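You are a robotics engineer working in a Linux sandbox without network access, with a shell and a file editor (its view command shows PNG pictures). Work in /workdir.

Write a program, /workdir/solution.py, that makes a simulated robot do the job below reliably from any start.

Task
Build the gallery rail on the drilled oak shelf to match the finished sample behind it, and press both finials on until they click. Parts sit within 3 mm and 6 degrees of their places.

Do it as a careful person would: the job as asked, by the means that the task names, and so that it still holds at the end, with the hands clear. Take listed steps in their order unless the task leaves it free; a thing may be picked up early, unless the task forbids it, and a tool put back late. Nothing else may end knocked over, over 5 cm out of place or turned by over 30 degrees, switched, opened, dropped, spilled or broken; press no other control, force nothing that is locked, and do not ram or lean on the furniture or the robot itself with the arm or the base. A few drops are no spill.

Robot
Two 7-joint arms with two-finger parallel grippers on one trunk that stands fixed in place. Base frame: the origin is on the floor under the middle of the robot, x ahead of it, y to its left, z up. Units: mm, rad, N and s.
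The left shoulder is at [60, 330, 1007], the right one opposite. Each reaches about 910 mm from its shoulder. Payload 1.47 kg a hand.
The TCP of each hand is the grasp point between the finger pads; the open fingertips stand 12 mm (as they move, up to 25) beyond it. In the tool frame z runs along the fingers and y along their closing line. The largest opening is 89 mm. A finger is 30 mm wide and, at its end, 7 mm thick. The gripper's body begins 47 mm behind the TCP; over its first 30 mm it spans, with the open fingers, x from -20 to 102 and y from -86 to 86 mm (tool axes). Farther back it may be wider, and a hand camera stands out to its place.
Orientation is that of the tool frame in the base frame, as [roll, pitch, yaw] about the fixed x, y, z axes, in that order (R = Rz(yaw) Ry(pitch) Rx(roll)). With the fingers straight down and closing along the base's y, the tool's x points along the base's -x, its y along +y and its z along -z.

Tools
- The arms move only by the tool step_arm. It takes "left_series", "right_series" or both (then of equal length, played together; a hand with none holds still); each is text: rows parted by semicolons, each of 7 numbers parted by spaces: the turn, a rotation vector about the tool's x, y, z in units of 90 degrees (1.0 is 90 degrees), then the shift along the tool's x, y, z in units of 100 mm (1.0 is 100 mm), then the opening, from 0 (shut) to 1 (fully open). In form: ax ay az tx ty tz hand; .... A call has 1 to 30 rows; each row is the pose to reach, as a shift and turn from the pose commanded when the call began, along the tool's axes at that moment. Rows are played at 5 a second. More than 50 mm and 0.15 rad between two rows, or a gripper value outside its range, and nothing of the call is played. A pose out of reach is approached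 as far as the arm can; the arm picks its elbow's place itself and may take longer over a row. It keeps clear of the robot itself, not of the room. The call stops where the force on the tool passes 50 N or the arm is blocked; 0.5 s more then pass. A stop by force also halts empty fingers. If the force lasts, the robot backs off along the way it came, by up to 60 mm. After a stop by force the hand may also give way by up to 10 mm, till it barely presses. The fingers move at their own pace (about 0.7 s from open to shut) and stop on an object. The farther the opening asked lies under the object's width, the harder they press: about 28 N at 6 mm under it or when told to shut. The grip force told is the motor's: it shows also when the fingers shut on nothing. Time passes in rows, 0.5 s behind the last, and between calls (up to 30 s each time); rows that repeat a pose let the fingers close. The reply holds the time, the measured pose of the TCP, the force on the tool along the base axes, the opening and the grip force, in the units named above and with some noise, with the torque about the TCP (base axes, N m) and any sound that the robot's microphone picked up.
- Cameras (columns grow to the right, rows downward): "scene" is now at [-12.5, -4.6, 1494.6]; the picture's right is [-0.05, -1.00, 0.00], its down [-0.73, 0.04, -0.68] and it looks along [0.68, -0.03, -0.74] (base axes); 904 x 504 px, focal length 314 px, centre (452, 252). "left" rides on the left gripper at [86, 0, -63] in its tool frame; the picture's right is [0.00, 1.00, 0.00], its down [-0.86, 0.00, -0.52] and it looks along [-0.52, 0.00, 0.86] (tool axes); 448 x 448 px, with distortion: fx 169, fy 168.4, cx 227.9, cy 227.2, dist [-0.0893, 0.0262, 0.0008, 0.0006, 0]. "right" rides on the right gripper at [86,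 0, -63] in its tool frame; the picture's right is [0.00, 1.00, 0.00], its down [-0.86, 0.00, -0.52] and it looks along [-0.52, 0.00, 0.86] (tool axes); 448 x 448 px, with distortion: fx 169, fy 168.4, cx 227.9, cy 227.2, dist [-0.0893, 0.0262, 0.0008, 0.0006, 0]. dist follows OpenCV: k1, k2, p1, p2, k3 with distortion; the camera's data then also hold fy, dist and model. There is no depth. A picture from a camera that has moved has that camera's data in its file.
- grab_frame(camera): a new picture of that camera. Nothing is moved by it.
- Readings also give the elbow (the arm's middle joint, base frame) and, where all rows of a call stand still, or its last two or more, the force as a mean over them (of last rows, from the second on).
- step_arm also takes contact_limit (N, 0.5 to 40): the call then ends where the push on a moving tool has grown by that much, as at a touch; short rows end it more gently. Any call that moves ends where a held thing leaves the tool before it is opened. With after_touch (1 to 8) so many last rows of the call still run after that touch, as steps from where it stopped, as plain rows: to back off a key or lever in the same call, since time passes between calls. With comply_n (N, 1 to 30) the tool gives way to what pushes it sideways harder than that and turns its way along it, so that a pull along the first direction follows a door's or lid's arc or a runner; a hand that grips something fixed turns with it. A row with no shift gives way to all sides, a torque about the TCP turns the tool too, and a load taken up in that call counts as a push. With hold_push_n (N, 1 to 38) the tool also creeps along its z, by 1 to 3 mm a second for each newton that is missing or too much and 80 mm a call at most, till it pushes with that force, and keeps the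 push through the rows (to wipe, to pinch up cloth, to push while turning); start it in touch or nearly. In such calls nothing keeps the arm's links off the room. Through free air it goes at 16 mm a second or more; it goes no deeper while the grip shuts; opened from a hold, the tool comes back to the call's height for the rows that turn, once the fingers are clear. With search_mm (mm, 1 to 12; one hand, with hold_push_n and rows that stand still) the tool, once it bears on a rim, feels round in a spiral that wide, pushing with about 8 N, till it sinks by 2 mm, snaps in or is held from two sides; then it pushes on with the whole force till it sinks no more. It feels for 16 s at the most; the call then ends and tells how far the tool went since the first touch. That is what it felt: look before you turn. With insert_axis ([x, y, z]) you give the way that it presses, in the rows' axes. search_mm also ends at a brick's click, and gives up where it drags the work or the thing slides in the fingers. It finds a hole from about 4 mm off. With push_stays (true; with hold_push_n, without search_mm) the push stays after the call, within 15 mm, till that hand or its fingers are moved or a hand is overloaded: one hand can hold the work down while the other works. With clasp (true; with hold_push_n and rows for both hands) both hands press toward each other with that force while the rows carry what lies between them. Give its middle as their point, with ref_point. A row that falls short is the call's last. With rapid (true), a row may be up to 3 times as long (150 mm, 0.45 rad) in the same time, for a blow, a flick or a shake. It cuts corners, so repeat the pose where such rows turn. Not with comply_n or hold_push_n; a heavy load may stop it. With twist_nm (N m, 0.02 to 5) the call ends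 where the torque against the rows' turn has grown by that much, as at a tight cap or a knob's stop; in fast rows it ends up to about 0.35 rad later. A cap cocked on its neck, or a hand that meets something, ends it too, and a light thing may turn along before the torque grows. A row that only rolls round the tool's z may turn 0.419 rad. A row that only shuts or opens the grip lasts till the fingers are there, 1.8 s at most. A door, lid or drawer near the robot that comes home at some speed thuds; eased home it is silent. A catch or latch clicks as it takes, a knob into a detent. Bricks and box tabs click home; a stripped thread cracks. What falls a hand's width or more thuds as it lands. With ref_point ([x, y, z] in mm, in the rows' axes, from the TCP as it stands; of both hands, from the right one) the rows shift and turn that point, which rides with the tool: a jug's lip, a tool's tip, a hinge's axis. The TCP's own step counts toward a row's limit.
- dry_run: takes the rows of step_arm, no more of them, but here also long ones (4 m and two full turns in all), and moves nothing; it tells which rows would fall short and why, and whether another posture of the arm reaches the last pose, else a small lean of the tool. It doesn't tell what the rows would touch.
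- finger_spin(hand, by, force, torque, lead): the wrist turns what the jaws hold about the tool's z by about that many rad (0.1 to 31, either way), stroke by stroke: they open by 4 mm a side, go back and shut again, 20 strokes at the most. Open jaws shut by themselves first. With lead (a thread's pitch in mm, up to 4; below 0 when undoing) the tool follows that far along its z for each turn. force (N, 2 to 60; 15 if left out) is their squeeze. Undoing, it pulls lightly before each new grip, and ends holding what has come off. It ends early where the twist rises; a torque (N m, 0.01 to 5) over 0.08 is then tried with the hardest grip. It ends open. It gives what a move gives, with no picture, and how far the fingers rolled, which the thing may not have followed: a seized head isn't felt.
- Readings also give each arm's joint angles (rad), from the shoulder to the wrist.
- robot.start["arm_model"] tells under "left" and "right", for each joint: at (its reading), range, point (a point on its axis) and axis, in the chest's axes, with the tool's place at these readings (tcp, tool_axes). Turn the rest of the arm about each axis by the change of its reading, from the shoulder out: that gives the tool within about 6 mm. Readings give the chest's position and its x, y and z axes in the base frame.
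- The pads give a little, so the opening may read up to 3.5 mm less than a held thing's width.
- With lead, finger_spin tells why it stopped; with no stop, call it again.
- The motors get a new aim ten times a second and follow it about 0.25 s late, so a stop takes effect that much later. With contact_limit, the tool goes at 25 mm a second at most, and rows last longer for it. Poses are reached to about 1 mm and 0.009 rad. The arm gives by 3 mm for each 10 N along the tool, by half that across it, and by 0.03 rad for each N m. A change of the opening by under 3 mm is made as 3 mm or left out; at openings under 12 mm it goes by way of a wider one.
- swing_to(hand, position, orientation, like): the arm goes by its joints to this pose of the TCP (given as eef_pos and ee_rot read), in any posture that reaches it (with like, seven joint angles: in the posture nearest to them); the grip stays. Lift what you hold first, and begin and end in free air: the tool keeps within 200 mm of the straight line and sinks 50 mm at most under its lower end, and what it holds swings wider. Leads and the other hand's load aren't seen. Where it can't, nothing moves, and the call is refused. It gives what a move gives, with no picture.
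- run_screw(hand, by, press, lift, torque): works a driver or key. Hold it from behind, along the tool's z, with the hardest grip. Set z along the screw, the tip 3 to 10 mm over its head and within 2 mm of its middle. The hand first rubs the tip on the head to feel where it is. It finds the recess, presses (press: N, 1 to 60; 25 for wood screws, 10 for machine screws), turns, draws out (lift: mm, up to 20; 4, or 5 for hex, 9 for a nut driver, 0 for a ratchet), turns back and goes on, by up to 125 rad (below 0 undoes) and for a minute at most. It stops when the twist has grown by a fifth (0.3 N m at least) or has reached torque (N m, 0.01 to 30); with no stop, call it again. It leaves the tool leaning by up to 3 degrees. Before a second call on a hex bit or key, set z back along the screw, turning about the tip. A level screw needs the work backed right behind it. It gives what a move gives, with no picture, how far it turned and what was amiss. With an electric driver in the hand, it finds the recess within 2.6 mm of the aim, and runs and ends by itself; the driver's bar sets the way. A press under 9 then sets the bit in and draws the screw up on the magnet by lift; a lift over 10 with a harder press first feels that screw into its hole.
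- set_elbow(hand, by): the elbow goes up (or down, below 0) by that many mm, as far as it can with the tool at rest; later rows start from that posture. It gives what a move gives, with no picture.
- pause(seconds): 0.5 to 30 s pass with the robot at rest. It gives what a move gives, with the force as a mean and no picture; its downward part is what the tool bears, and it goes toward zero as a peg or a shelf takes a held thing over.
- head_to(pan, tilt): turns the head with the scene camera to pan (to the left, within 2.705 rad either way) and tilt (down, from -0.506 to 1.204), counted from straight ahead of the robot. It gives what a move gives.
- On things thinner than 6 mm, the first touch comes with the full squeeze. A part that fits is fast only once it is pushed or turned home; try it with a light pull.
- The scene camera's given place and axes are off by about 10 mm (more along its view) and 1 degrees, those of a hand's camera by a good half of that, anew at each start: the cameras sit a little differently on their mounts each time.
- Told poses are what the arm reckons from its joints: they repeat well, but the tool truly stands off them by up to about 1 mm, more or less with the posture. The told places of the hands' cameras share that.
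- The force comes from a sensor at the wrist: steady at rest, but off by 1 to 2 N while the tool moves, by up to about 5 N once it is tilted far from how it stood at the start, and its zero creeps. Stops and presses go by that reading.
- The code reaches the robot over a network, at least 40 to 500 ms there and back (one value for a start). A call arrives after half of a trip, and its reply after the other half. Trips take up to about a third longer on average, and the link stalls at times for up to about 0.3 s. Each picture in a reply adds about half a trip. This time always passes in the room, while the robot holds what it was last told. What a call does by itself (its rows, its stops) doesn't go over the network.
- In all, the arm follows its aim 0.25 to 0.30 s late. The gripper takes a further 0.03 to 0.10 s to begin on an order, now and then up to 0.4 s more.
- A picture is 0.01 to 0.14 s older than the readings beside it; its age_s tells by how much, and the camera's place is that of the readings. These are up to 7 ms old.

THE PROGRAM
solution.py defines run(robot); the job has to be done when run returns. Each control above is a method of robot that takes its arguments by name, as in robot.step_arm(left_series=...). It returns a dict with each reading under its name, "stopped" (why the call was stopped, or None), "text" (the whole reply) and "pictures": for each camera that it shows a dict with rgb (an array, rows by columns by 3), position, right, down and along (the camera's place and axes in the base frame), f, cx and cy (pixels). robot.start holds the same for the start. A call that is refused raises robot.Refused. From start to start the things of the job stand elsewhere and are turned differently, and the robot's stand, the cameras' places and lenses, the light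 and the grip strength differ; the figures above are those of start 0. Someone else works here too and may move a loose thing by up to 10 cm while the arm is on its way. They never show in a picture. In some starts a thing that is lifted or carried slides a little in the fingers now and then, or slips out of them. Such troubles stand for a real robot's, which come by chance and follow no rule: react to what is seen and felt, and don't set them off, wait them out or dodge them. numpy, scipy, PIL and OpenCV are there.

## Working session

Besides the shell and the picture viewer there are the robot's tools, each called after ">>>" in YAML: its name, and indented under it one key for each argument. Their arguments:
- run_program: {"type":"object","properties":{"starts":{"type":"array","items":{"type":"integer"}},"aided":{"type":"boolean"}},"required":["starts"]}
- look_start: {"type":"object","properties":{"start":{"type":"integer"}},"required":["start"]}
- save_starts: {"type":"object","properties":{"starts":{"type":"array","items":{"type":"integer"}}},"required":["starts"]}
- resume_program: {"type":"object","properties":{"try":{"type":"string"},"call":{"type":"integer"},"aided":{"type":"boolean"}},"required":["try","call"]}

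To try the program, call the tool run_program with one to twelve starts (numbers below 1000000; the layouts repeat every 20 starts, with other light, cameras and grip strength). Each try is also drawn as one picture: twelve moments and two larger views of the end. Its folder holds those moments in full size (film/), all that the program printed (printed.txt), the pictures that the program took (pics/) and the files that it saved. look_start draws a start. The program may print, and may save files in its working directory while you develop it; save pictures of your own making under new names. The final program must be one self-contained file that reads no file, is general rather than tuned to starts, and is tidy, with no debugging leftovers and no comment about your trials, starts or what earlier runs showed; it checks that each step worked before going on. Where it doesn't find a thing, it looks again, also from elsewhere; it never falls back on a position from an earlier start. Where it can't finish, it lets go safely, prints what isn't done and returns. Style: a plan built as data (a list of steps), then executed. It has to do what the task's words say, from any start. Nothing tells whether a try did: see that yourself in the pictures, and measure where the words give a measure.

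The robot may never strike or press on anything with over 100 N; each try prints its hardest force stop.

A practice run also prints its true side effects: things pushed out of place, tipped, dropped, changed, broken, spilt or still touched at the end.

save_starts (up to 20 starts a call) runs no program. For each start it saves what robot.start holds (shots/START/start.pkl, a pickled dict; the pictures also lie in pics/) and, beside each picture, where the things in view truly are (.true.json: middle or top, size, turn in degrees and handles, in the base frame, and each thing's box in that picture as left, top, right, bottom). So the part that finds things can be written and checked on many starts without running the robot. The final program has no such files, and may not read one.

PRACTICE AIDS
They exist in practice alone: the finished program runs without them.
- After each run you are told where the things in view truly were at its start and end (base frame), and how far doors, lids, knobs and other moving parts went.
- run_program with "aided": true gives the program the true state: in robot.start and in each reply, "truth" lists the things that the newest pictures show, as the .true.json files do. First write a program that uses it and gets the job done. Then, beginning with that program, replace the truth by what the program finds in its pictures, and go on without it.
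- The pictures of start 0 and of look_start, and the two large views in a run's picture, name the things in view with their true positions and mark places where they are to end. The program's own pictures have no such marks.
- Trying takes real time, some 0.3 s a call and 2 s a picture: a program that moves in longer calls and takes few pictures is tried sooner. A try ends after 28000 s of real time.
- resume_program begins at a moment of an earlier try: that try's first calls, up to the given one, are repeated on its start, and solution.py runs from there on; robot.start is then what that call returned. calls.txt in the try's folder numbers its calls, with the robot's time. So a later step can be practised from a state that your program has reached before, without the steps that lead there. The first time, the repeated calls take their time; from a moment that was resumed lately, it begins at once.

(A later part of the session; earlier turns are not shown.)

>>> run_program:
  starts: [413,415,416,417,418,419,423,434,433,435,437,438]
  aided: true

```text
start 413: the program ran to its end; ended at 1429 s after 703 calls; force stops 0; side effects: none; picture: runs/040_start413/film.png
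truly, at the start (base frame, mm): drilled oak shelf middle [745.0, 40.0, 751.0], turned -90.0 degrees; turned spindle middle [676.0, 421.0, 781.0], turned -90.0 degrees; turned spindle middle [676.0, 385.0, 781.0], turned -90.0 degrees; turned spindle middle [676.0, 349.0, 781.0], turned -90.0 degrees; turned spindle middle [676.0, 313.0, 781.0], turned -90.0 degrees; turned spindle middle [724.0, 421.0, 781.0], turned -90.0 degrees; turned spindle middle [724.0, 385.0, 781.0], turned -90.0 degrees; turned spindle middle [724.0, 349.0, 781.0], turned -90.0 degrees; turned spindle middle [724.0, 313.0, 781.0], turned -90.0 degrees; dark corner post middle [676.0, 457.0, 788.0], turned -90.0 degrees; short top rail middle [704.0, -258.0, 747.0], turned -97.0 degrees; dark corner post middle [724.0, 457.0, 788.0], turned -90.0 degrees; short top rail middle [709.0, -326.0, 747.0], turned -104.0 degrees; long top rail middle [572.0, 68.0, 747.0], turned -95.0 degrees; dark finial middle [530.0, -236.0, 752.0], turned -122.0 degrees; dark finial middle [602.0, -252.0, 749.0], turned 62.0 degrees
truly, at the end (base frame, mm): drilled oak shelf middle [745.0, 40.0, 751.0], turned -90.0 degrees; turned spindle middle [732.0, 266.0, 748.0], turned 93.0 degrees; turned spindle middle [805.0, -140.0, 784.0], turned 150.0 degrees; turned spindle middle [683.0, -68.0, 784.0], turned -168.0 degrees; turned spindle middle [683.0, 148.0, 784.0], turned -158.0 degrees; turned spindle middle [745.0, -140.0, 784.0], turned 178.0 degrees; turned spindle middle [683.0, 76.0, 784.0], turned -159.0 degrees; turned spindle middle [681.0, 272.0, 748.0], turned -81.0 degrees; turned spindle middle [683.0, 4.0, 784.0], turned -169.0 degrees; dark corner post middle [683.0, 220.0, 791.0],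 turned -110.0 degrees; short top rail middle [704.0, -258.0, 747.0], turned -97.0 degrees; dark corner post middle [683.0, -140.0, 791.0], turned -120.0 degrees; short top rail middle [709.0, -326.0, 747.0], turned -104.0 degrees; long top rail middle [572.0, 68.0, 747.0], turned -95.0 degrees; dark finial middle [530.0, -236.0, 752.0], turned -122.0 degrees; dark finial middle [602.0, -252.0, 749.0], turned 62.0 degrees
Mishap: the spindle slipped out of the fingers.
Mishap: the spindle slipped out of the fingers.
Mishap: no way to stand a spindle.
Mishap: no way to stand a spindle.
Mishap: no way to stand a spindle.
Mishap: no way to stand a spindle.
Mishap: no way to stand a spindle.
Mishap: no way to stand a spindle.
Mishap: no way to stand a spindle.
Mishap: no way to stand a spindle.
Mishap: no way to stand a spindle.
Mishap: no way to stand a spindle.
Mishap: no way to stand a spindle.
Mishap: no way to stand a spindle.
Mishap: no way to stand a spindle.
Not done: stand a spindle.
Not done: stand a spindle.
Not done: lay a short rail.
Not done: lay a short rail.
Not done: lay the long rail.
Not done: press the long rail down.
Not done: press the long rail down.
Not done: set a finial on its post.
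Not done: press a finial home.
Not done: set a finial on its post.
Not done: press a finial home.
Not done: press a short rail down.
Not done: press a short rail down.

start 415: the program ran to its end; ended at 1960 s after 1264 calls; force stops 0; side effects: none; picture: runs/040_start415/film.png
truly, at the start (base frame, mm): drilled oak shelf middle [755.0, 97.0, 751.0], turned -89.0 degrees; turned spindle middle [676.0, 471.0, 781.0], turned -90.0 degrees; turned spindle middle [676.0, 435.0, 781.0], turned -90.0 degrees; turned spindle middle [676.0, 399.0, 781.0], turned -90.0 degrees; turned spindle middle [676.0, 363.0, 781.0], turned -90.0 degrees; turned spindle middle [724.0, 471.0, 781.0], turned -90.0 degrees; turned spindle middle [724.0, 435.0, 781.0], turned -90.0 degrees; turned spindle middle [724.0, 399.0, 781.0], turned -90.0 degrees; turned spindle middle [724.0, 363.0, 781.0], turned -90.0 degrees; dark corner post middle [676.0, 507.0, 788.0], turned -90.0 degrees; short top rail middle [744.0, -197.0, 747.0], turned -75.0 degrees; dark corner post middle [724.0, 507.0, 788.0], turned -90.0 degrees; short top rail middle [724.0, -281.0, 747.0], turned -72.0 degrees; long top rail middle [560.0, 93.0, 747.0], turned -100.0 degrees; dark finial middle [598.0, -180.0, 749.0], turned -134.0 degrees; dark finial middle [566.0, -235.0, 752.0], turned -95.0 degrees
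truly, at the end (base frame, mm): drilled oak shelf middle [753.0, 98.0, 751.0], turned -88.0 degrees; turned spindle middle [808.0, 279.0, 784.0], turned -99.0 degrees; turned spindle middle [687.0, 204.0, 784.0], turned -146.0 degrees; turned spindle middle [690.0, 132.0, 784.0], turned -156.0 degrees; turned spindle middle [692.0, 60.0, 784.0], turned -157.0 degrees; turned spindle middle [748.0, 278.0, 784.0], turned -158.0 degrees; turned spindle middle [694.0, -12.0, 784.0], turned -166.0 degrees; turned spindle middle [758.0, -82.0, 784.0], turned 171.0 degrees; dark corner post middle [696.0, -84.0, 791.0], turned -67.0 degrees; short top rail middle [758.0, -82.0, 814.0], turned -88.0 degrees; dark corner post middle [685.0, 276.0, 791.0], turned 170.0 degrees; short top rail middle [747.0, 278.0, 814.0], turned -88.0 degrees; long top rail middle [691.0, 96.0, 814.0], turned -88.0 degrees; dark finial middle [685.0, 276.0, 833.0], turned -173.0 degrees; dark finial middle [696.0, -84.0, 833.0], turned -69.0 degrees
Mishap: the post would not go onto its place.
Mishap: the post would not go onto its place.
Mishap: the short rail slipped out of the fingers.
Mishap: the fingers did not get hold of the short rail.
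Mishap: the short rail slipped out of the fingers.
Mishap: the short rail slipped out of the fingers.
Mishap: the finial slipped out of the fingers.

start 416: the program ran to its end; ended at 1083 s after 582 calls; force stops 0; side effects: none; picture: runs/040_start416/film.png
truly, at the start (base frame, mm): drilled oak shelf middle [745.0, -10.0, 751.0], turned -90.0 degrees; turned spindle middle [676.0, 371.0, 781.0], turned -90.0 degrees; turned spindle middle [676.0, 335.0, 781.0], turned -90.0 degrees; turned spindle middle [676.0, 299.0, 781.0], turned -90.0 degrees; turned spindle middle [676.0, 263.0, 781.0], turned -90.0 degrees; turned spindle middle [724.0, 371.0, 781.0], turned -90.0 degrees; turned spindle middle [724.0, 335.0, 781.0], turned -90.0 degrees; turned spindle middle [724.0, 299.0, 781.0], turned -90.0 degrees; turned spindle middle [724.0, 263.0, 781.0], turned -90.0 degrees; dark corner post middle [676.0, 407.0, 788.0], turned -90.0 degrees; short top rail middle [766.0, -270.0, 747.0], turned -94.0 degrees; dark corner post middle [724.0, 407.0, 788.0], turned -90.0 degrees; short top rail middle [710.0, -369.0, 747.0], turned -120.0 degrees; long top rail middle [547.0, 13.0, 747.0], turned -94.0 degrees; dark finial middle [529.0, -223.0, 752.0], turned -102.0 degrees; dark finial middle [597.0, -378.0, 749.0], turned -146.0 degrees
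truly, at the end (base frame, mm): drilled oak shelf middle [745.0, -10.0, 751.0], turned -90.0 degrees; turned spindle middle [683.0, 26.0, 784.0], turned -120.0 degrees; turned spindle middle [683.0, -46.0, 784.0], turned -169.0 degrees; turned spindle middle [683.0, -118.0, 784.0], turned -179.0 degrees; turned spindle middle [745.0, 170.0, 784.0], turned -160.0 degrees; turned spindle middle [805.0, 170.0, 784.0], turned -149.0 degrees; turned spindle middle [683.0, 98.0, 784.0], turned -159.0 degrees; dark corner post middle [683.0, -190.0, 791.0], turned -79.0 degrees; short top rail middle [745.0, -190.0, 814.0], turned -90.0 degrees; dark corner post middle [683.0, 170.0, 791.0], turned -110.0 degrees; short top rail middle [745.0, 170.0, 814.0], turned -90.0 degrees; long top rail middle [683.0, -10.0, 814.0], turned -90.0 degrees; dark finial middle [683.0, -190.0, 833.0], turned -1.0 degrees; dark finial middle [683.0, 170.0, 833.0], turned 124.0 degrees

start 417: the program ran to its end; ended at 1077 s after 601 calls; force stops 0; side effects: none; picture: runs/040_start417/film.png
truly, at the start (base frame, mm): drilled oak shelf middle [745.0, 40.0, 751.0], turned -90.0 degrees; turned spindle middle [676.0, 421.0, 781.0], turned -90.0 degrees; turned spindle middle [676.0, 385.0, 781.0], turned -90.0 degrees; turned spindle middle [676.0, 349.0, 781.0], turned -90.0 degrees; turned spindle middle [676.0, 313.0, 781.0], turned -90.0 degrees; turned spindle middle [724.0, 421.0, 781.0], turned -90.0 degrees; turned spindle middle [724.0, 385.0, 781.0], turned -90.0 degrees; turned spindle middle [724.0, 349.0, 781.0], turned -90.0 degrees; turned spindle middle [724.0, 313.0, 781.0], turned -90.0 degrees; dark corner post middle [676.0, 457.0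, 788.0], turned -90.0 degrees; short top rail middle [723.0, -244.0, 747.0], turned -79.0 degrees; dark corner post middle [724.0, 457.0, 788.0], turned -90.0 degrees; short top rail middle [720.0, -326.0, 747.0], turned -73.0 degrees; long top rail middle [595.0, 153.0, 747.0], turned -102.0 degrees; dark finial middle [541.0, -156.0, 749.0], turned 74.0 degrees; dark finial middle [533.0, -213.0, 752.0], turned -92.0 degrees
truly, at the end (base frame, mm): drilled oak shelf middle [745.0, 40.0, 751.0], turned -90.0 degrees; turned spindle middle [745.0, 220.0, 784.0], turned -160.0 degrees; turned spindle middle [805.0, 220.0, 784.0], turned -148.0 degrees; turned spindle middle [683.0, -68.0, 784.0], turned -169.0 degrees; turned spindle middle [683.0, 148.0, 784.0], turned -159.0 degrees; turned spindle middle [683.0, 76.0, 784.0], turned -160.0 degrees; turned spindle middle [683.0, 4.0, 784.0], turned -169.0 degrees; dark corner post middle [683.0, 220.0, 791.0], turned -110.0 degrees; short top rail middle [745.0, -140.0, 814.0], turned -90.0 degrees; dark corner post middle [683.0, -140.0, 791.0], turned -119.0 degrees; short top rail middle [745.0, 220.0, 814.0], turned -90.0 degrees; long top rail middle [683.0, 40.0, 814.0], turned -90.0 degrees; dark finial middle [683.0, 220.0, 833.0], turned -160.0 degrees; dark finial middle [683.0, -140.0, 833.0], turned -59.0 degrees

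start 418: the program ran to its end; ended at 1165 s after 693 calls; force stops 0; side effects: none; picture: runs/040_start418/film.png
truly, at the start (base frame, mm): drilled oak shelf middle [745.0, -60.0, 751.0], turned -90.0 degrees; turned spindle middle [676.0, 321.0, 781.0], turned -90.0 degrees; turned spindle middle [676.0, 285.0, 781.0], turned -90.0 degrees; turned spindle middle [676.0, 249.0, 781.0], turned -90.0 degrees; turned spindle middle [676.0, 213.0, 781.0], turned -90.0 degrees; turned spindle middle [724.0, 321.0, 781.0], turned -90.0 degrees; turned spindle middle [724.0, 285.0, 781.0], turned -90.0 degrees; turned spindle middle [724.0, 249.0, 781.0], turned -90.0 degrees; turned spindle middle [724.0, 213.0, 781.0], turned -90.0 degrees; dark corner post middle [676.0, 357.0, 788.0], turned -90.0 degrees; short top rail middle [717.0, -336.0, 747.0], turned -69.0 degrees; dark corner post middle [724.0, 357.0, 788.0], turned -90.0 degrees; short top rail middle [770.0, -422.0, 747.0], turned -96.0 degrees; long top rail middle [589.0, -18.0, 747.0], turned -91.0 degrees; dark finial middle [538.0, -353.0, 749.0], turned -4.0 degrees; dark finial middle [609.0, -376.0, 749.0], turned 28.0 degrees
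truly, at the end (base frame, mm): drilled oak shelf middle [745.0, -60.0, 751.0], turned -90.0 degrees; turned spindle middle [683.0, -168.0, 784.0], turned -70.0 degrees; turned spindle middle [683.0, -96.0, 784.0], turned -120.0 degrees; turned spindle middle [745.0, 120.0, 784.0], turned -170.0 degrees; turned spindle middle [805.0, 120.0, 784.0], turned -159.0 degrees; turned spindle middle [683.0, 48.0, 784.0], turned -49.0 degrees; turned spindle middle [683.0, -24.0, 784.0], turned -60.0 degrees; dark corner post middle [683.0, -240.0, 791.0], turned -78.0 degrees; short top rail middle [744.0, 121.0, 814.0], turned -90.0 degrees; dark corner post middle [683.0, 120.0, 791.0], turned -109.0 degrees; short top rail middle [746.0, -240.0, 814.0], turned -90.0 degrees; long top rail middle [683.0, -60.0, 814.0], turned -90.0 degrees; dark finial middle [683.0, 120.0, 833.0], turned 140.0 degrees; dark finial middle [683.0, -240.0, 833.0], turned 163.0 degrees

start 419: the program ran to its end; ended at 1188 s after 641 calls; force stops 0; side effects: none; picture: runs/040_start419/film.png
truly, at the start (base frame, mm): drilled oak shelf middle [745.0, -10.0, 751.0], turned -90.0 degrees; turned spindle middle [676.0, 371.0, 781.0], turned -90.0 degrees; turned spindle middle [676.0, 335.0, 781.0], turned -90.0 degrees; turned spindle middle [676.0, 299.0, 781.0], turned -90.0 degrees; turned spindle middle [676.0, 263.0, 781.0], turned -90.0 degrees; turned spindle middle [724.0, 371.0, 781.0], turned -90.0 degrees; turned spindle middle [724.0, 335.0, 781.0], turned -90.0 degrees; turned spindle middle [724.0, 299.0, 781.0], turned -90.0 degrees; turned spindle middle [724.0, 263.0, 781.0], turned -90.0 degrees; dark corner post middle [676.0, 407.0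, 788.0], turned -90.0 degrees; short top rail middle [754.0, -284.0, 747.0], turned -94.0 degrees; dark corner post middle [724.0, 407.0, 788.0], turned -90.0 degrees; short top rail middle [707.0, -367.0, 747.0], turned -70.0 degrees; long top rail middle [572.0, -16.0, 747.0], turned 93.0 degrees; dark finial middle [555.0, -323.0, 752.0], turned -65.0 degrees; dark finial middle [539.0, -269.0, 752.0], turned -61.0 degrees
truly, at the end (base frame, mm): drilled oak shelf middle [745.0, -10.0, 751.0], turned -90.0 degrees; turned spindle middle [683.0, 26.0, 784.0], turned -120.0 degrees; turned spindle middle [683.0, -46.0, 784.0], turned -169.0 degrees; turned spindle middle [683.0, -118.0, 784.0], turned -179.0 degrees; turned spindle middle [745.0, 170.0, 784.0], turned -160.0 degrees; turned spindle middle [805.0, 170.0, 784.0], turned -148.0 degrees; turned spindle middle [683.0, 98.0, 784.0], turned -159.0 degrees; dark corner post middle [683.0, -190.0, 791.0], turned -77.0 degrees; short top rail middle [745.0, -190.0, 814.0], turned -90.0 degrees; dark corner post middle [683.0, 170.0, 791.0], turned -109.0 degrees; short top rail middle [745.0, 170.0, 814.0], turned -90.0 degrees; long top rail middle [683.0, -10.0, 814.0], turned 90.0 degrees; dark finial middle [683.0, -190.0, 833.0], turned -68.0 degrees; dark finial middle [683.0, 170.0, 833.0], turned -35.0 degrees

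start 423: the program ran to its end; ended at 1651 s after 841 calls; force stops 0; side effects: none; picture: runs/040_start423/film.png
truly, at the start (base frame, mm): drilled oak shelf middle [729.0, -3.0, 751.0], turned 99.0 degrees; turned spindle middle [676.0, 421.0, 781.0], turned -90.0 degrees; turned spindle middle [676.0, 385.0, 781.0], turned -90.0 degrees; turned spindle middle [676.0, 349.0, 781.0], turned -90.0 degrees; turned spindle middle [676.0, 313.0, 781.0], turned -90.0 degrees; turned spindle middle [724.0, 421.0, 781.0], turned -90.0 degrees; turned spindle middle [724.0, 385.0, 781.0], turned -90.0 degrees; turned spindle middle [724.0, 349.0, 781.0], turned -90.0 degrees; turned spindle middle [724.0, 313.0, 781.0], turned -90.0 degrees; dark corner post middle [676.0, 457.0, 788.0], turned -90.0 degrees; short top rail middle [739.0, -263.0, 747.0], turned -91.0 degrees; dark corner post middle [724.0, 457.0, 788.0], turned -90.0 degrees; short top rail middle [763.0, -344.0, 747.0], turned -60.0 degrees; long top rail middle [551.0, -8.0, 747.0], turned -100.0 degrees; dark finial middle [556.0, -226.0, 752.0], turned -85.0 degrees; dark finial middle [554.0, -267.0, 752.0], turned -83.0 degrees
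truly, at the end (base frame, mm): drilled oak shelf middle [716.0, -6.0, 751.0], turned 100.0 degrees; turned spindle middle [684.0, 171.0, 784.0], turned -174.0 degrees; turned spindle middle [771.0, 41.0, 784.0], turned -158.0 degrees; turned spindle middle [796.0, -101.0, 784.0], turned -168.0 degrees; turned spindle middle [688.0, -193.0, 784.0], turned 170.0 degrees; turned spindle middle [625.0, 161.0, 784.0], turned 67.0 degrees; turned spindle middle [758.0, 112.0, 784.0], turned -159.0 degrees; turned spindle middle [783.0, -30.0, 784.0], turned -168.0 degrees; dark corner post middle [809.0, -172.0, 791.0], turned 160.0 degrees; short top rail middle [747.0, -183.0, 814.0], turned 100.0 degrees; dark corner post middle [745.0, 182.0, 791.0], turned -111.0 degrees; short top rail middle [684.0, 171.0, 814.0], turned 100.0 degrees; long top rail middle [777.0, 5.0, 814.0], turned -80.0 degrees; dark finial middle [745.0, 182.0, 833.0], turned -75.0 degrees; dark finial middle [809.0, -172.0, 833.0], turned -124.0 degrees
Mishap: the spindle slipped out of the fingers.
Mishap: the spindle slipped out of the fingers.
Mishap: the short rail is not where it was.

start 434: the program ran to its end; ended at 1691 s after 881 calls; force stops 0; side effects: none; picture: runs/040_start434/film.png
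truly, at the start (base frame, mm): drilled oak shelf middle [767.0, 3.0, 751.0], turned 100.0 degrees; turned spindle middle [676.0, 371.0, 781.0], turned -90.0 degrees; turned spindle middle [676.0, 335.0, 781.0], turned -90.0 degrees; turned spindle middle [676.0, 299.0, 781.0], turned -90.0 degrees; turned spindle middle [676.0, 263.0, 781.0], turned -90.0 degrees; turned spindle middle [724.0, 371.0, 781.0], turned -90.0 degrees; turned spindle middle [724.0, 335.0, 781.0], turned -90.0 degrees; turned spindle middle [724.0, 299.0, 781.0], turned -90.0 degrees; turned spindle middle [724.0, 263.0, 781.0], turned -90.0 degrees; dark corner post middle [676.0, 407.0, 788.0], turned -90.0 degrees; short top rail middle [749.0, -309.0, 747.0], turned -92.0 degrees; dark corner post middle [724.0, 407.0, 788.0], turned -90.0 degrees; short top rail middle [725.0, -376.0, 747.0], turned -91.0 degrees; long top rail middle [564.0, -8.0, 747.0], turned -98.0 degrees; dark finial middle [595.0, -256.0, 752.0], turned -71.0 degrees; dark finial middle [580.0, -339.0, 752.0], turned -121.0 degrees
truly, at the end (base frame, mm): drilled oak shelf middle [741.0, -8.0, 751.0], turned 108.0 degrees; turned spindle middle [811.0, -23.0, 784.0], turned -59.0 degrees; turned spindle middle [789.0, 45.0, 784.0], turned -161.0 degrees; turned spindle middle [795.0, -179.0, 784.0], turned -92.0 degrees; turned spindle middle [738.0, -198.0, 784.0], turned 178.0 degrees; turned spindle middle [767.0, 114.0, 784.0], turned -163.0 degrees; turned spindle middle [833.0, -92.0, 784.0], turned -171.0 degrees; turned spindle middle [687.0, 164.0, 784.0], turned -148.0 degrees; turned spindle middle [630.0, 146.0, 784.0], turned -43.0 degrees; dark corner post middle [855.0, -161.0, 791.0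], turned 178.0 degrees; short top rail middle [687.0, 164.0, 814.0], turned 107.0 degrees; dark corner post middle [746.0, 182.0, 791.0], turned -113.0 degrees; short top rail middle [796.0, -179.0, 814.0], turned 108.0 degrees; long top rail middle [800.0, 11.0, 814.0], turned -72.0 degrees; dark finial middle [746.0, 182.0, 833.0], turned -62.0 degrees; dark finial middle [855.0, -161.0, 833.0], turned -172.0 degrees
Mishap: the spindle would not go onto its place.

start 433: the program ran to its end; ended at 1312 s after 710 calls; force stops 0; side effects: none; picture: runs/040_start433/film.png
truly, at the start (base frame, mm): drilled oak shelf middle [745.0, 40.0, 751.0], turned -90.0 degrees; turned spindle middle [676.0, 421.0, 781.0], turned -90.0 degrees; turned spindle middle [676.0, 385.0, 781.0], turned -90.0 degrees; turned spindle middle [676.0, 349.0, 781.0], turned -90.0 degrees; turned spindle middle [676.0, 313.0, 781.0], turned -90.0 degrees; turned spindle middle [724.0, 421.0, 781.0], turned -90.0 degrees; turned spindle middle [724.0, 385.0, 781.0], turned -90.0 degrees; turned spindle middle [724.0, 349.0, 781.0], turned -90.0 degrees; turned spindle middle [724.0, 313.0, 781.0], turned -90.0 degrees; dark corner post middle [676.0, 457.0, 788.0], turned -90.0 degrees; short top rail middle [704.0, -258.0, 747.0], turned -97.0 degrees; dark corner post middle [724.0, 457.0, 788.0], turned -90.0 degrees; short top rail middle [709.0, -326.0, 747.0], turned -104.0 degrees; long top rail middle [572.0, 68.0, 747.0], turned -95.0 degrees; dark finial middle [530.0, -236.0, 752.0], turned -122.0 degrees; dark finial middle [602.0, -252.0, 749.0], turned 62.0 degrees
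truly, at the end (base frame, mm): drilled oak shelf middle [745.0, 40.0, 751.0], turned -90.0 degrees; turned spindle middle [745.0, 220.0, 784.0], turned -160.0 degrees; turned spindle middle [805.0, 220.0, 784.0], turned -149.0 degrees; turned spindle middle [683.0, -68.0, 784.0], turned -169.0 degrees; turned spindle middle [683.0, 148.0, 784.0], turned -159.0 degrees; turned spindle middle [683.0, 76.0, 784.0], turned -158.0 degrees; turned spindle middle [683.0, 4.0, 784.0], turned -165.0 degrees; dark corner post middle [683.0, 220.0, 791.0], turned -110.0 degrees; short top rail middle [745.0, -140.0, 814.0], turned -90.0 degrees; dark corner post middle [683.0, -140.0, 791.0], turned -120.0 degrees; short top rail middle [745.0, 220.0, 814.0], turned -90.0 degrees; long top rail middle [683.0, 40.0, 814.0], turned -90.0 degrees; dark finial middle [683.0, -140.0, 833.0], turned -99.0 degrees; dark finial middle [683.0, 220.0, 833.0], turned 123.0 degrees
Mishap: the fingers did not get hold of the short rail.
Mishap: the long rail slipped out of the fingers.

start 435: the program ran to its end; ended at 1063 s after 649 calls; force stops 0; side effects: none; picture: runs/040_start435/film.png
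truly, at the start (base frame, mm): drilled oak shelf middle [755.0, 97.0, 751.0], turned -89.0 degrees; turned spindle middle [676.0, 471.0, 781.0], turned -90.0 degrees; turned spindle middle [676.0, 435.0, 781.0], turned -90.0 degrees; turned spindle middle [676.0, 399.0, 781.0], turned -90.0 degrees; turned spindle middle [676.0, 363.0, 781.0], turned -90.0 degrees; turned spindle middle [724.0, 471.0, 781.0], turned -90.0 degrees; turned spindle middle [724.0, 435.0, 781.0], turned -90.0 degrees; turned spindle middle [724.0, 399.0, 781.0], turned -90.0 degrees; turned spindle middle [724.0, 363.0, 781.0], turned -90.0 degrees; dark corner post middle [676.0, 507.0, 788.0], turned -90.0 degrees; short top rail middle [744.0, -197.0, 747.0], turned -75.0 degrees; dark corner post middle [724.0, 507.0, 788.0], turned -90.0 degrees; short top rail middle [724.0, -281.0, 747.0], turned -72.0 degrees; long top rail middle [560.0, 93.0, 747.0], turned -100.0 degrees; dark finial middle [598.0, -180.0, 749.0], turned -134.0 degrees; dark finial middle [566.0, -235.0, 752.0], turned -95.0 degrees
truly, at the end (base frame, mm): drilled oak shelf middle [755.0, 97.0, 751.0], turned -89.0 degrees; turned spindle middle [811.0, 279.0, 784.0], turned -100.0 degrees; turned spindle middle [690.0, 204.0, 784.0], turned -147.0 degrees; turned spindle middle [692.0, 132.0, 784.0], turned -158.0 degrees; turned spindle middle [693.0, 60.0, 784.0], turned -157.0 degrees; turned spindle middle [751.0, 277.0, 784.0], turned -159.0 degrees; turned spindle middle [695.0, -12.0, 784.0], turned -165.0 degrees; dark corner post middle [697.0, -84.0, 791.0], turned -69.0 degrees; short top rail middle [759.0, -83.0, 814.0], turned -89.0 degrees; dark corner post middle [689.0, 276.0, 791.0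], turned -107.0 degrees; short top rail middle [751.0, 277.0, 814.0], turned -89.0 degrees; long top rail middle [693.0, 96.0, 814.0], turned -89.0 degrees; dark finial middle [689.0, 276.0, 833.0], turned 103.0 degrees; dark finial middle [697.0, -84.0, 833.0], turned -81.0 degrees

start 437: the program ran to its end; ended at 1238 s after 619 calls; force stops 0; side effects: none; picture: runs/040_start437/film.png
truly, at the start (base frame, mm): drilled oak shelf middle [745.0, 40.0, 751.0], turned -90.0 degrees; turned spindle middle [676.0, 421.0, 781.0], turned -90.0 degrees; turned spindle middle [676.0, 385.0, 781.0], turned -90.0 degrees; turned spindle middle [676.0, 349.0, 781.0], turned -90.0 degrees; turned spindle middle [676.0, 313.0, 781.0], turned -90.0 degrees; turned spindle middle [724.0, 421.0, 781.0], turned -90.0 degrees; turned spindle middle [724.0, 385.0, 781.0], turned -90.0 degrees; turned spindle middle [724.0, 349.0, 781.0], turned -90.0 degrees; turned spindle middle [724.0, 313.0, 781.0], turned -90.0 degrees; dark corner post middle [676.0, 457.0, 788.0], turned -90.0 degrees; short top rail middle [723.0, -244.0, 747.0], turned -79.0 degrees; dark corner post middle [724.0, 457.0, 788.0], turned -90.0 degrees; short top rail middle [720.0, -326.0, 747.0], turned -73.0 degrees; long top rail middle [595.0, 153.0, 747.0], turned -102.0 degrees; dark finial middle [541.0, -156.0, 749.0], turned 74.0 degrees; dark finial middle [533.0, -213.0, 752.0], turned -92.0 degrees
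truly, at the end (base frame, mm): drilled oak shelf middle [745.0, 40.0, 751.0], turned -90.0 degrees; turned spindle middle [745.0, 220.0, 784.0], turned -160.0 degrees; turned spindle middle [805.0, 220.0, 784.0], turned -150.0 degrees; turned spindle middle [683.0, -68.0, 784.0], turned -170.0 degrees; turned spindle middle [683.0, 148.0, 784.0], turned -159.0 degrees; turned spindle middle [683.0, 76.0, 784.0], turned -159.0 degrees; turned spindle middle [683.0, 4.0, 784.0], turned -168.0 degrees; dark corner post middle [683.0, 220.0, 791.0], turned -111.0 degrees; short top rail middle [745.0, -140.0, 814.0], turned -90.0 degrees; dark corner post middle [683.0, -140.0, 791.0], turned -121.0 degrees; short top rail middle [745.0, 220.0, 814.0], turned -90.0 degrees; long top rail middle [683.0, 40.0, 814.0], turned -90.0 degrees; dark finial middle [683.0, 220.0, 833.0], turned -161.0 degrees; dark finial middle [683.0, -140.0, 833.0], turned -84.0 degrees

start 438: the program ran to its end; ended at 977 s after 582 calls; force stops 0; side effects: none; picture: runs/040_start438/film.png
truly, at the start (base frame, mm): drilled oak shelf middle [745.0, -60.0, 751.0], turned -90.0 degrees; turned spindle middle [676.0, 321.0, 781.0], turned -90.0 degrees; turned spindle middle [676.0, 285.0, 781.0], turned -90.0 degrees; turned spindle middle [676.0, 249.0, 781.0], turned -90.0 degrees; turned spindle middle [676.0, 213.0, 781.0], turned -90.0 degrees; turned spindle middle [724.0, 321.0, 781.0], turned -90.0 degrees; turned spindle middle [724.0, 285.0, 781.0], turned -90.0 degrees; turned spindle middle [724.0, 249.0, 781.0], turned -90.0 degrees; turned spindle middle [724.0, 213.0, 781.0], turned -90.0 degrees; dark corner post middle [676.0, 357.0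, 788.0], turned -90.0 degrees; short top rail middle [717.0, -336.0, 747.0], turned -69.0 degrees; dark corner post middle [724.0, 357.0, 788.0], turned -90.0 degrees; short top rail middle [770.0, -422.0, 747.0], turned -96.0 degrees; long top rail middle [589.0, -18.0, 747.0], turned -91.0 degrees; dark finial middle [538.0, -353.0, 749.0], turned -4.0 degrees; dark finial middle [609.0, -376.0, 749.0], turned 28.0 degrees
truly, at the end (base frame, mm): drilled oak shelf middle [745.0, -60.0, 751.0], turned -90.0 degrees; turned spindle middle [683.0, -168.0, 784.0], turned -70.0 degrees; turned spindle middle [683.0, -96.0, 784.0], turned -121.0 degrees; turned spindle middle [805.0, -240.0, 784.0], turned -109.0 degrees; turned spindle middle [745.0, 120.0, 784.0], turned -170.0 degrees; turned spindle middle [805.0, 120.0, 784.0], turned -159.0 degrees; turned spindle middle [683.0, 48.0, 784.0], turned -50.0 degrees; turned spindle middle [683.0, -24.0, 784.0], turned -60.0 degrees; dark corner post middle [683.0, -240.0, 791.0], turned -80.0 degrees; short top rail middle [745.0, 120.0, 814.0], turned -90.0 degrees; dark corner post middle [683.0, 120.0, 791.0], turned -110.0 degrees; short top rail middle [745.0, -240.0, 814.0], turned -90.0 degrees; long top rail middle [683.0, -60.0, 814.0], turned -90.0 degrees; dark finial middle [683.0, 120.0, 833.0], turned 133.0 degrees; dark finial middle [683.0, -240.0, 833.0], turned 166.0 degrees
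```

```bash
cd /workdir; ls dev dev/src; wc -l dev/src/*; ls runs | tail -15
```

```text
dev:
ba0.py
ba1.py
ed.py
ev.py
evlib.py
held.py
lg.sh
lib0.py
lib1.py
m1.py
m2.py
m3.py
make.sh
mv.py
o1.py
o10.py
o11.py
o12.py
o13.py
o14.py
o15.py
o16.py
o17.py
o18.py
o19.py
o2.py
o20.py
o21.py
o22.py
o23.py
o24.py
o25.py
o26.py
o3.py
o30.py
o31.py
o32.py
o33.py
o34.py
o35.py
o36.py
o4.py
o5.py
o6.py
o7.py
o8.py
o9.py
off.py
rect.py
shim.py
sq.sh
src
src_v1
src_v2
src_v3
src_v4
src_v5
src_v6
src_v7
src_v8
stat.py
t_collect.py
t_drag.py
t_draw.py
t_drop.py
t_fault.py
t_res.py
t_stats.py
t_turn.py
t_x.py
tr.py
v.png
v2.png
view.py
vis0.py
z.py

dev/src:
10_base.py
20_parts.py
30_arm.py
40_vision.py
45_search.py
50_grips.py
60_bench.py
70_plan.py
80_work.py
90_run.py
   76 dev/src/10_base.py
  207 dev/src/20_parts.py
  226 dev/src/30_arm.py
  180 dev/src/40_vision.py
  149 dev/src/45_search.py
  110 dev/src/50_grips.py
  274 dev/src/60_bench.py
  156 dev/src/70_plan.py
  307 dev/src/80_work.py
  233 dev/src/90_run.py
 1918 total
039_start410
039_start411
039_start412
040_start413
040_start415
040_start416
040_start417
040_start418
040_start419
040_start423
040_start433
040_start434
040_start435
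040_start437
040_start438
```

```bash
cd /workdir; cat dev/src/90_run*
```

```text
# ---------------------------------------------------------------- the job

MOVES, MISHAPS, PROUD = 70, 14, 2.5
FAR, DRAW = 775.0, 36.0  # a long rail that is to lie beyond FAR is hard to reach, so the shelf is drawn nearer
GIVE = 9.0  # of the arm, as it draws the shelf


class Step:
    """Something to do for one of some goals on the shelf. Steps of one stage may be done in any order."""

    def __init__(self, stage, text, action, goals):
        self.stage, self.text, self.action, self.goals = stage, text, action, goals
        self.kind, self.thing, self.setbacks = goals[0].kind, None, 0


class Builder(Handler):
    """Works through a plan, and picks up again after a mishap."""
    plan = ()

    @property
    def todo(self):
        return [step for step in self.plan if step.thing not in self.things]

    @property
    def stage(self):
        return [step for step in self.todo if step.stage == self.todo[0].stage]

    @property
    def unplaced(self):
        return [thing for thing in self.things if thing.kind in PARTS and all(thing is not s.thing for s in self.plan)]

    def goals_for(self, kind):
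        return [goal for step in self.todo if step.kind is kind for goal in step.goals]

    def build(self, plan):
        self.plan, mishaps, stocked = plan, 0, True
        for _ in range(MOVES):
            if not self.todo or mishaps > MISHAPS:
                return
            try:
                if not stocked:
                    seats = [step.goals[0] for step in self.stage if step.action is Builder.bring]
                    self.take_stock((0, 40, -40)[(mishaps - 1) % 3], seats)
                    stocked = True
                checkpoint(self)  #D
                self.advance()
            except Trouble as trouble:
                print(f"Mishap: {trouble}.")
                note("TROUBLE", trouble)  #D
                mishaps, stocked = mishaps + 1, False
                self.withdraw()

    def advance(self):
        """Makes the most urgent move that there is a way for."""
        needed = [thing for thing in self.unplaced if any(thing.kind is step.kind for step in self.stage)]
        moves = [(Builder.clear_away, thing) for thing in self.unplaced if thing.rough and self.doubt(thing) < 0.15]
        moves += [(step.action, step) for step in self.stage]
        moves += [(Builder.turn_over, thing) for thing in needed if thing.overturned and not thing.rough]
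        moves += [(move, thing) for move in (Builder.clear_away, Builder.push_out) for thing in needed
                  if not thing.pegged]
        moves += [(Builder.clear_away, other) for thing in needed for other in self.unplaced
                  if other is not thing and not other.pegged and distance(other, thing) < 40]
        if not any(move(self, subject) for move, subject in moves):
            raise Trouble(f"no way to {self.todo[0].text}")

    def draw_in(self, step):
        """Draws the shelf toward the step's goal; two more tries are made if it lags far behind."""
        goal, = step.goals
        leg = self.draw_leg(goal)
        if leg.cost < np.inf:
            report(step.text, leg)  #D
            shift = (goal.middle - self.shelf.middle) @ goal.pose[:3, 0] + GIVE
            self.push(leg.arm, self.shelf.pose @ leg.grip.local, shift * goal.pose[:3, 0], 25)
            self.shelf.local = goal.pose
            self.take_stock(0, ())
            note("drawn", self.shelf.middle, heading(self.shelf.pose[:, 0]), goal.middle, heading(goal.pose[:, 0]))  #D
        step.setbacks += 1
        if norm(goal.middle - self.shelf.middle) < DRAW / 2 or step.setbacks > 2:
            step.thing = self.shelf
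        return True

    def bring(self, step):
        """Brings a part to the step's goal, or one leg nearer to it."""
        things = [thing for thing in self.unplaced if thing.kind is step.kind and not (thing.rough or thing.overturned)]
        leg = Leg(np.inf)
        for relay in (False, True):
            for thing in things if leg.cost > RELAY_COST else ():
                in_the_way = [other for other in self.unplaced if other is not thing]
                goals = [goal for goal in step.goals if self.is_free(goal, in_the_way)]
                leg = cheapest([leg] + self.routes(thing, readings(thing), goals, relay))
        if leg.cost == np.inf:
            return False
        report(step.text, leg)  #D
        arm, thing = leg.arm, leg.thing
        met = [step for step in self.stage if step.kind is thing.kind and same_place(step.goals[0], leg.spot)]
        thing.put(leg.start.pose, thing.carrier)
        self.pick(arm, thing, leg.grip)
        self.put_down(arm, leg.goal, ENTRY[thing.kind] if met or thing.kind in PEGS else 0.0)
        if met and thing.kind is LONG_RAIL:
            self.ease_in(arm, leg.goal)
        self.let_go(arm, leg.spot, leg.grip.gap)
        if thing.kind.round and thing.carrier:
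            arm.grip(FULL_GAP)
            if not self.is_there(thing, [arm.look()]):
                self.things.remove(thing)
                raise Trouble(f"the {thing.kind.name} did not stay where it was put")
        for step in met:
            step.thing = thing
        return True

    def press(self, step):
        finial = next(thing for thing in self.things if thing.kind is FINIAL and same_place(thing, step.goals[0]))
        if not self.click_on(finial):
            raise Trouble("a finial did not click")
        step.thing = finial
        return True

    def bed_in(self, step):
        """Presses a rail down at the step's spot. A long rail that stays proud is laid anew, then from the table."""
        spot, = step.goals
        laying = min((other for other in self.plan if other.kind is step.kind and other.action is Builder.bring),
                     key=lambda other: norm(other.thing.middle - spot.middle))
        rail = laying.thing
        for _ in range(2):
            height = self.tamp(rail, spot.pose[:3, 3] + RAIL_HEIGHT * UP)
            if height < PROUD:
                break
        if height < -7:
            self.things.remove(rail)
            raise Trouble(f"the {step.kind.name} is not where it was laid")
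        if height >= PROUD:
            if step.kind is LONG_RAIL:
                laying.setbacks += 1
                rail.rough = laying.setbacks % 2 == 0
                for other in self.plan:
                    other.thing = None if other.thing is rail else other.thing
            raise Trouble(f"the {step.kind.name} stands proud")
        step.thing = rail
        return True

    def clear_away(self, thing):
        """Lays a part on a roomy spot of the bare table."""
        ways = rough_grips(thing.kind, thing.bed)
        cost, takes = self.access(thing, Thing(thing.kind, thing.pose, rough=True), ways)
        cost = (cost + self.misgiving(takes)).min(axis=0) + [way.cost for way in ways]
        ways = [ways[index] for index in np.argsort(cost)[:24] if cost[index] < np.inf]
        leg = self.table_leg(thing, thing.bed, ways, self.goals_for(thing.kind)) if ways else Leg(np.inf)
        if leg.cost < np.inf:
            report("clear away", leg)  #D
            thing.rough = True
            self.pick(leg.arm, thing, leg.grip)
            self.lay_out(leg)
        return leg.cost < np.inf

    def push_out(self, thing):
        """Pushes a part away from whatever keeps the fingers off it."""
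        leg = self.push_leg(thing)
        if leg.cost < np.inf:
            report("push out", leg)  #D
            self.push(leg.arm, thing.pose @ leg.grip.local, leg.spot.middle - thing.middle)
            self.find_again(thing, leg.spot)
        return leg.cost < np.inf

    def turn_over(self, rail):
        """Gives a rail that lies on its side or back a quarter turn."""
        leg, grip, bed = self.handover(rail, rail)
        if leg.cost < np.inf:
            note("===== turn over", leg.arm.side, rail.pose[2, :3], leg.cost)  #D
            taker = next(arm for arm in self.arms if arm is not leg.arm)
            self.pick(leg.arm, rail, leg.grip)
            self.pass_over(leg.arm, taker, grip)
            self.lay_out(self.table_leg(rail, bed, [grip], self.goals_for(rail.kind), taker))
        return leg.cost < np.inf

    def lay_out(self, leg):
        """Ends a leg onto the table, and measures the part there."""
        if leg.cost == np.inf:
            raise Trouble("there is no room on the table")
        self.used_spots.append(leg.spot)
        self.lay(leg.arm, raised(leg.goal.pose @ inv(leg.thing.local), 15))
        self.find_again(leg.thing, leg.spot)

    def find_again(self, thing, spot):
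        """Measures a part that was left at about a spot."""
        self.things.remove(thing)
        there = spot.pose @ inv(spot.bed)
        score, thing = self.examine(thing.kind, np.r_[there[:3, 3], heading(there[:, 0]), 0])
        note("laid", score, thing.middle, thing.pose[2, :3], thing.rough)  #D
        if thing.rough:
            raise Trouble(f"the {thing.kind.name} did not stay where it was left")
        self.things.append(thing)


def make_plan(bench):
    """Pegs first, from the far end toward the rack; the short rails lie under the long one's laps."""
    def goals(kind, *poses):
        return [Thing(kind, pose, bench.shelf) for pose in poses]

    plan, excess = [], (bench.shelf.pose @ frame((-62, 0, 0)))[0, 3] - FAR
    if excess > 10 and bench.shelf.pose[0, 0] < 0:
        nearer = Thing(SHELF, bench.shelf.pose @ frame((min(excess, DRAW), 0, 0)))
        plan.append(Step(0, "draw the shelf within reach", Builder.draw_in, [nearer]))
    for hole in sorted(SHELF.holes, key=lambda hole: -norm(place(bench.shelf.pose, hole[None]) - bench.rack.middle)):
        kind = POST if hole[0] < 0 and abs(hole[1]) > 150 else SPINDLE
        plan.append(Step(1, f"stand a {kind.name}", Builder.bring, goals(kind, frame(hole))))
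    for y in (-180, 180):
        plan.append(Step(2, "lay a short rail", Builder.bring, goals(SHORT_RAIL, frame((0, y, PEG_BODY)))))
    either_way = [frame((-62, 0, PEG_BODY), yaw) for yaw in (90, -90)]
    plan.append(Step(3, "lay the long rail", Builder.bring, goals(LONG_RAIL, *either_way)))
    for y in (144, -144):
        plan.append(Step(4, "press the long rail down", Builder.bed_in, goals(LONG_RAIL, frame((-62, y, PEG_BODY)))))
    for stage, y in ((5, -180), (7, 180)):
        seat = goals(FINIAL, frame((-62, y, PEG_BODY + RAIL_HEIGHT)))
        plan.append(Step(stage, "set a finial on its post", Builder.bring, seat))
        plan.append(Step(stage + 1, "press a finial home", Builder.press, seat))
    for y in (180, -180):
        plan.append(Step(9, "press a short rail down", Builder.bed_in, goals(SHORT_RAIL, frame((40, y, PEG_BODY)))))
    return plan


def run(robot):
    robot = _Log(robot)  #D
    builder = Builder(robot)
    try:
        builder.survey()
        builder.build(make_plan(builder))
    except Exception as error:
        print(f"The gallery rail is not finished: {error}.")
        import traceback; traceback.print_exc()  #D
    builder.withdraw()
    robot.dump()  #D
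    for step in builder.todo:
        print(f"Not done: {step.text}.")
```

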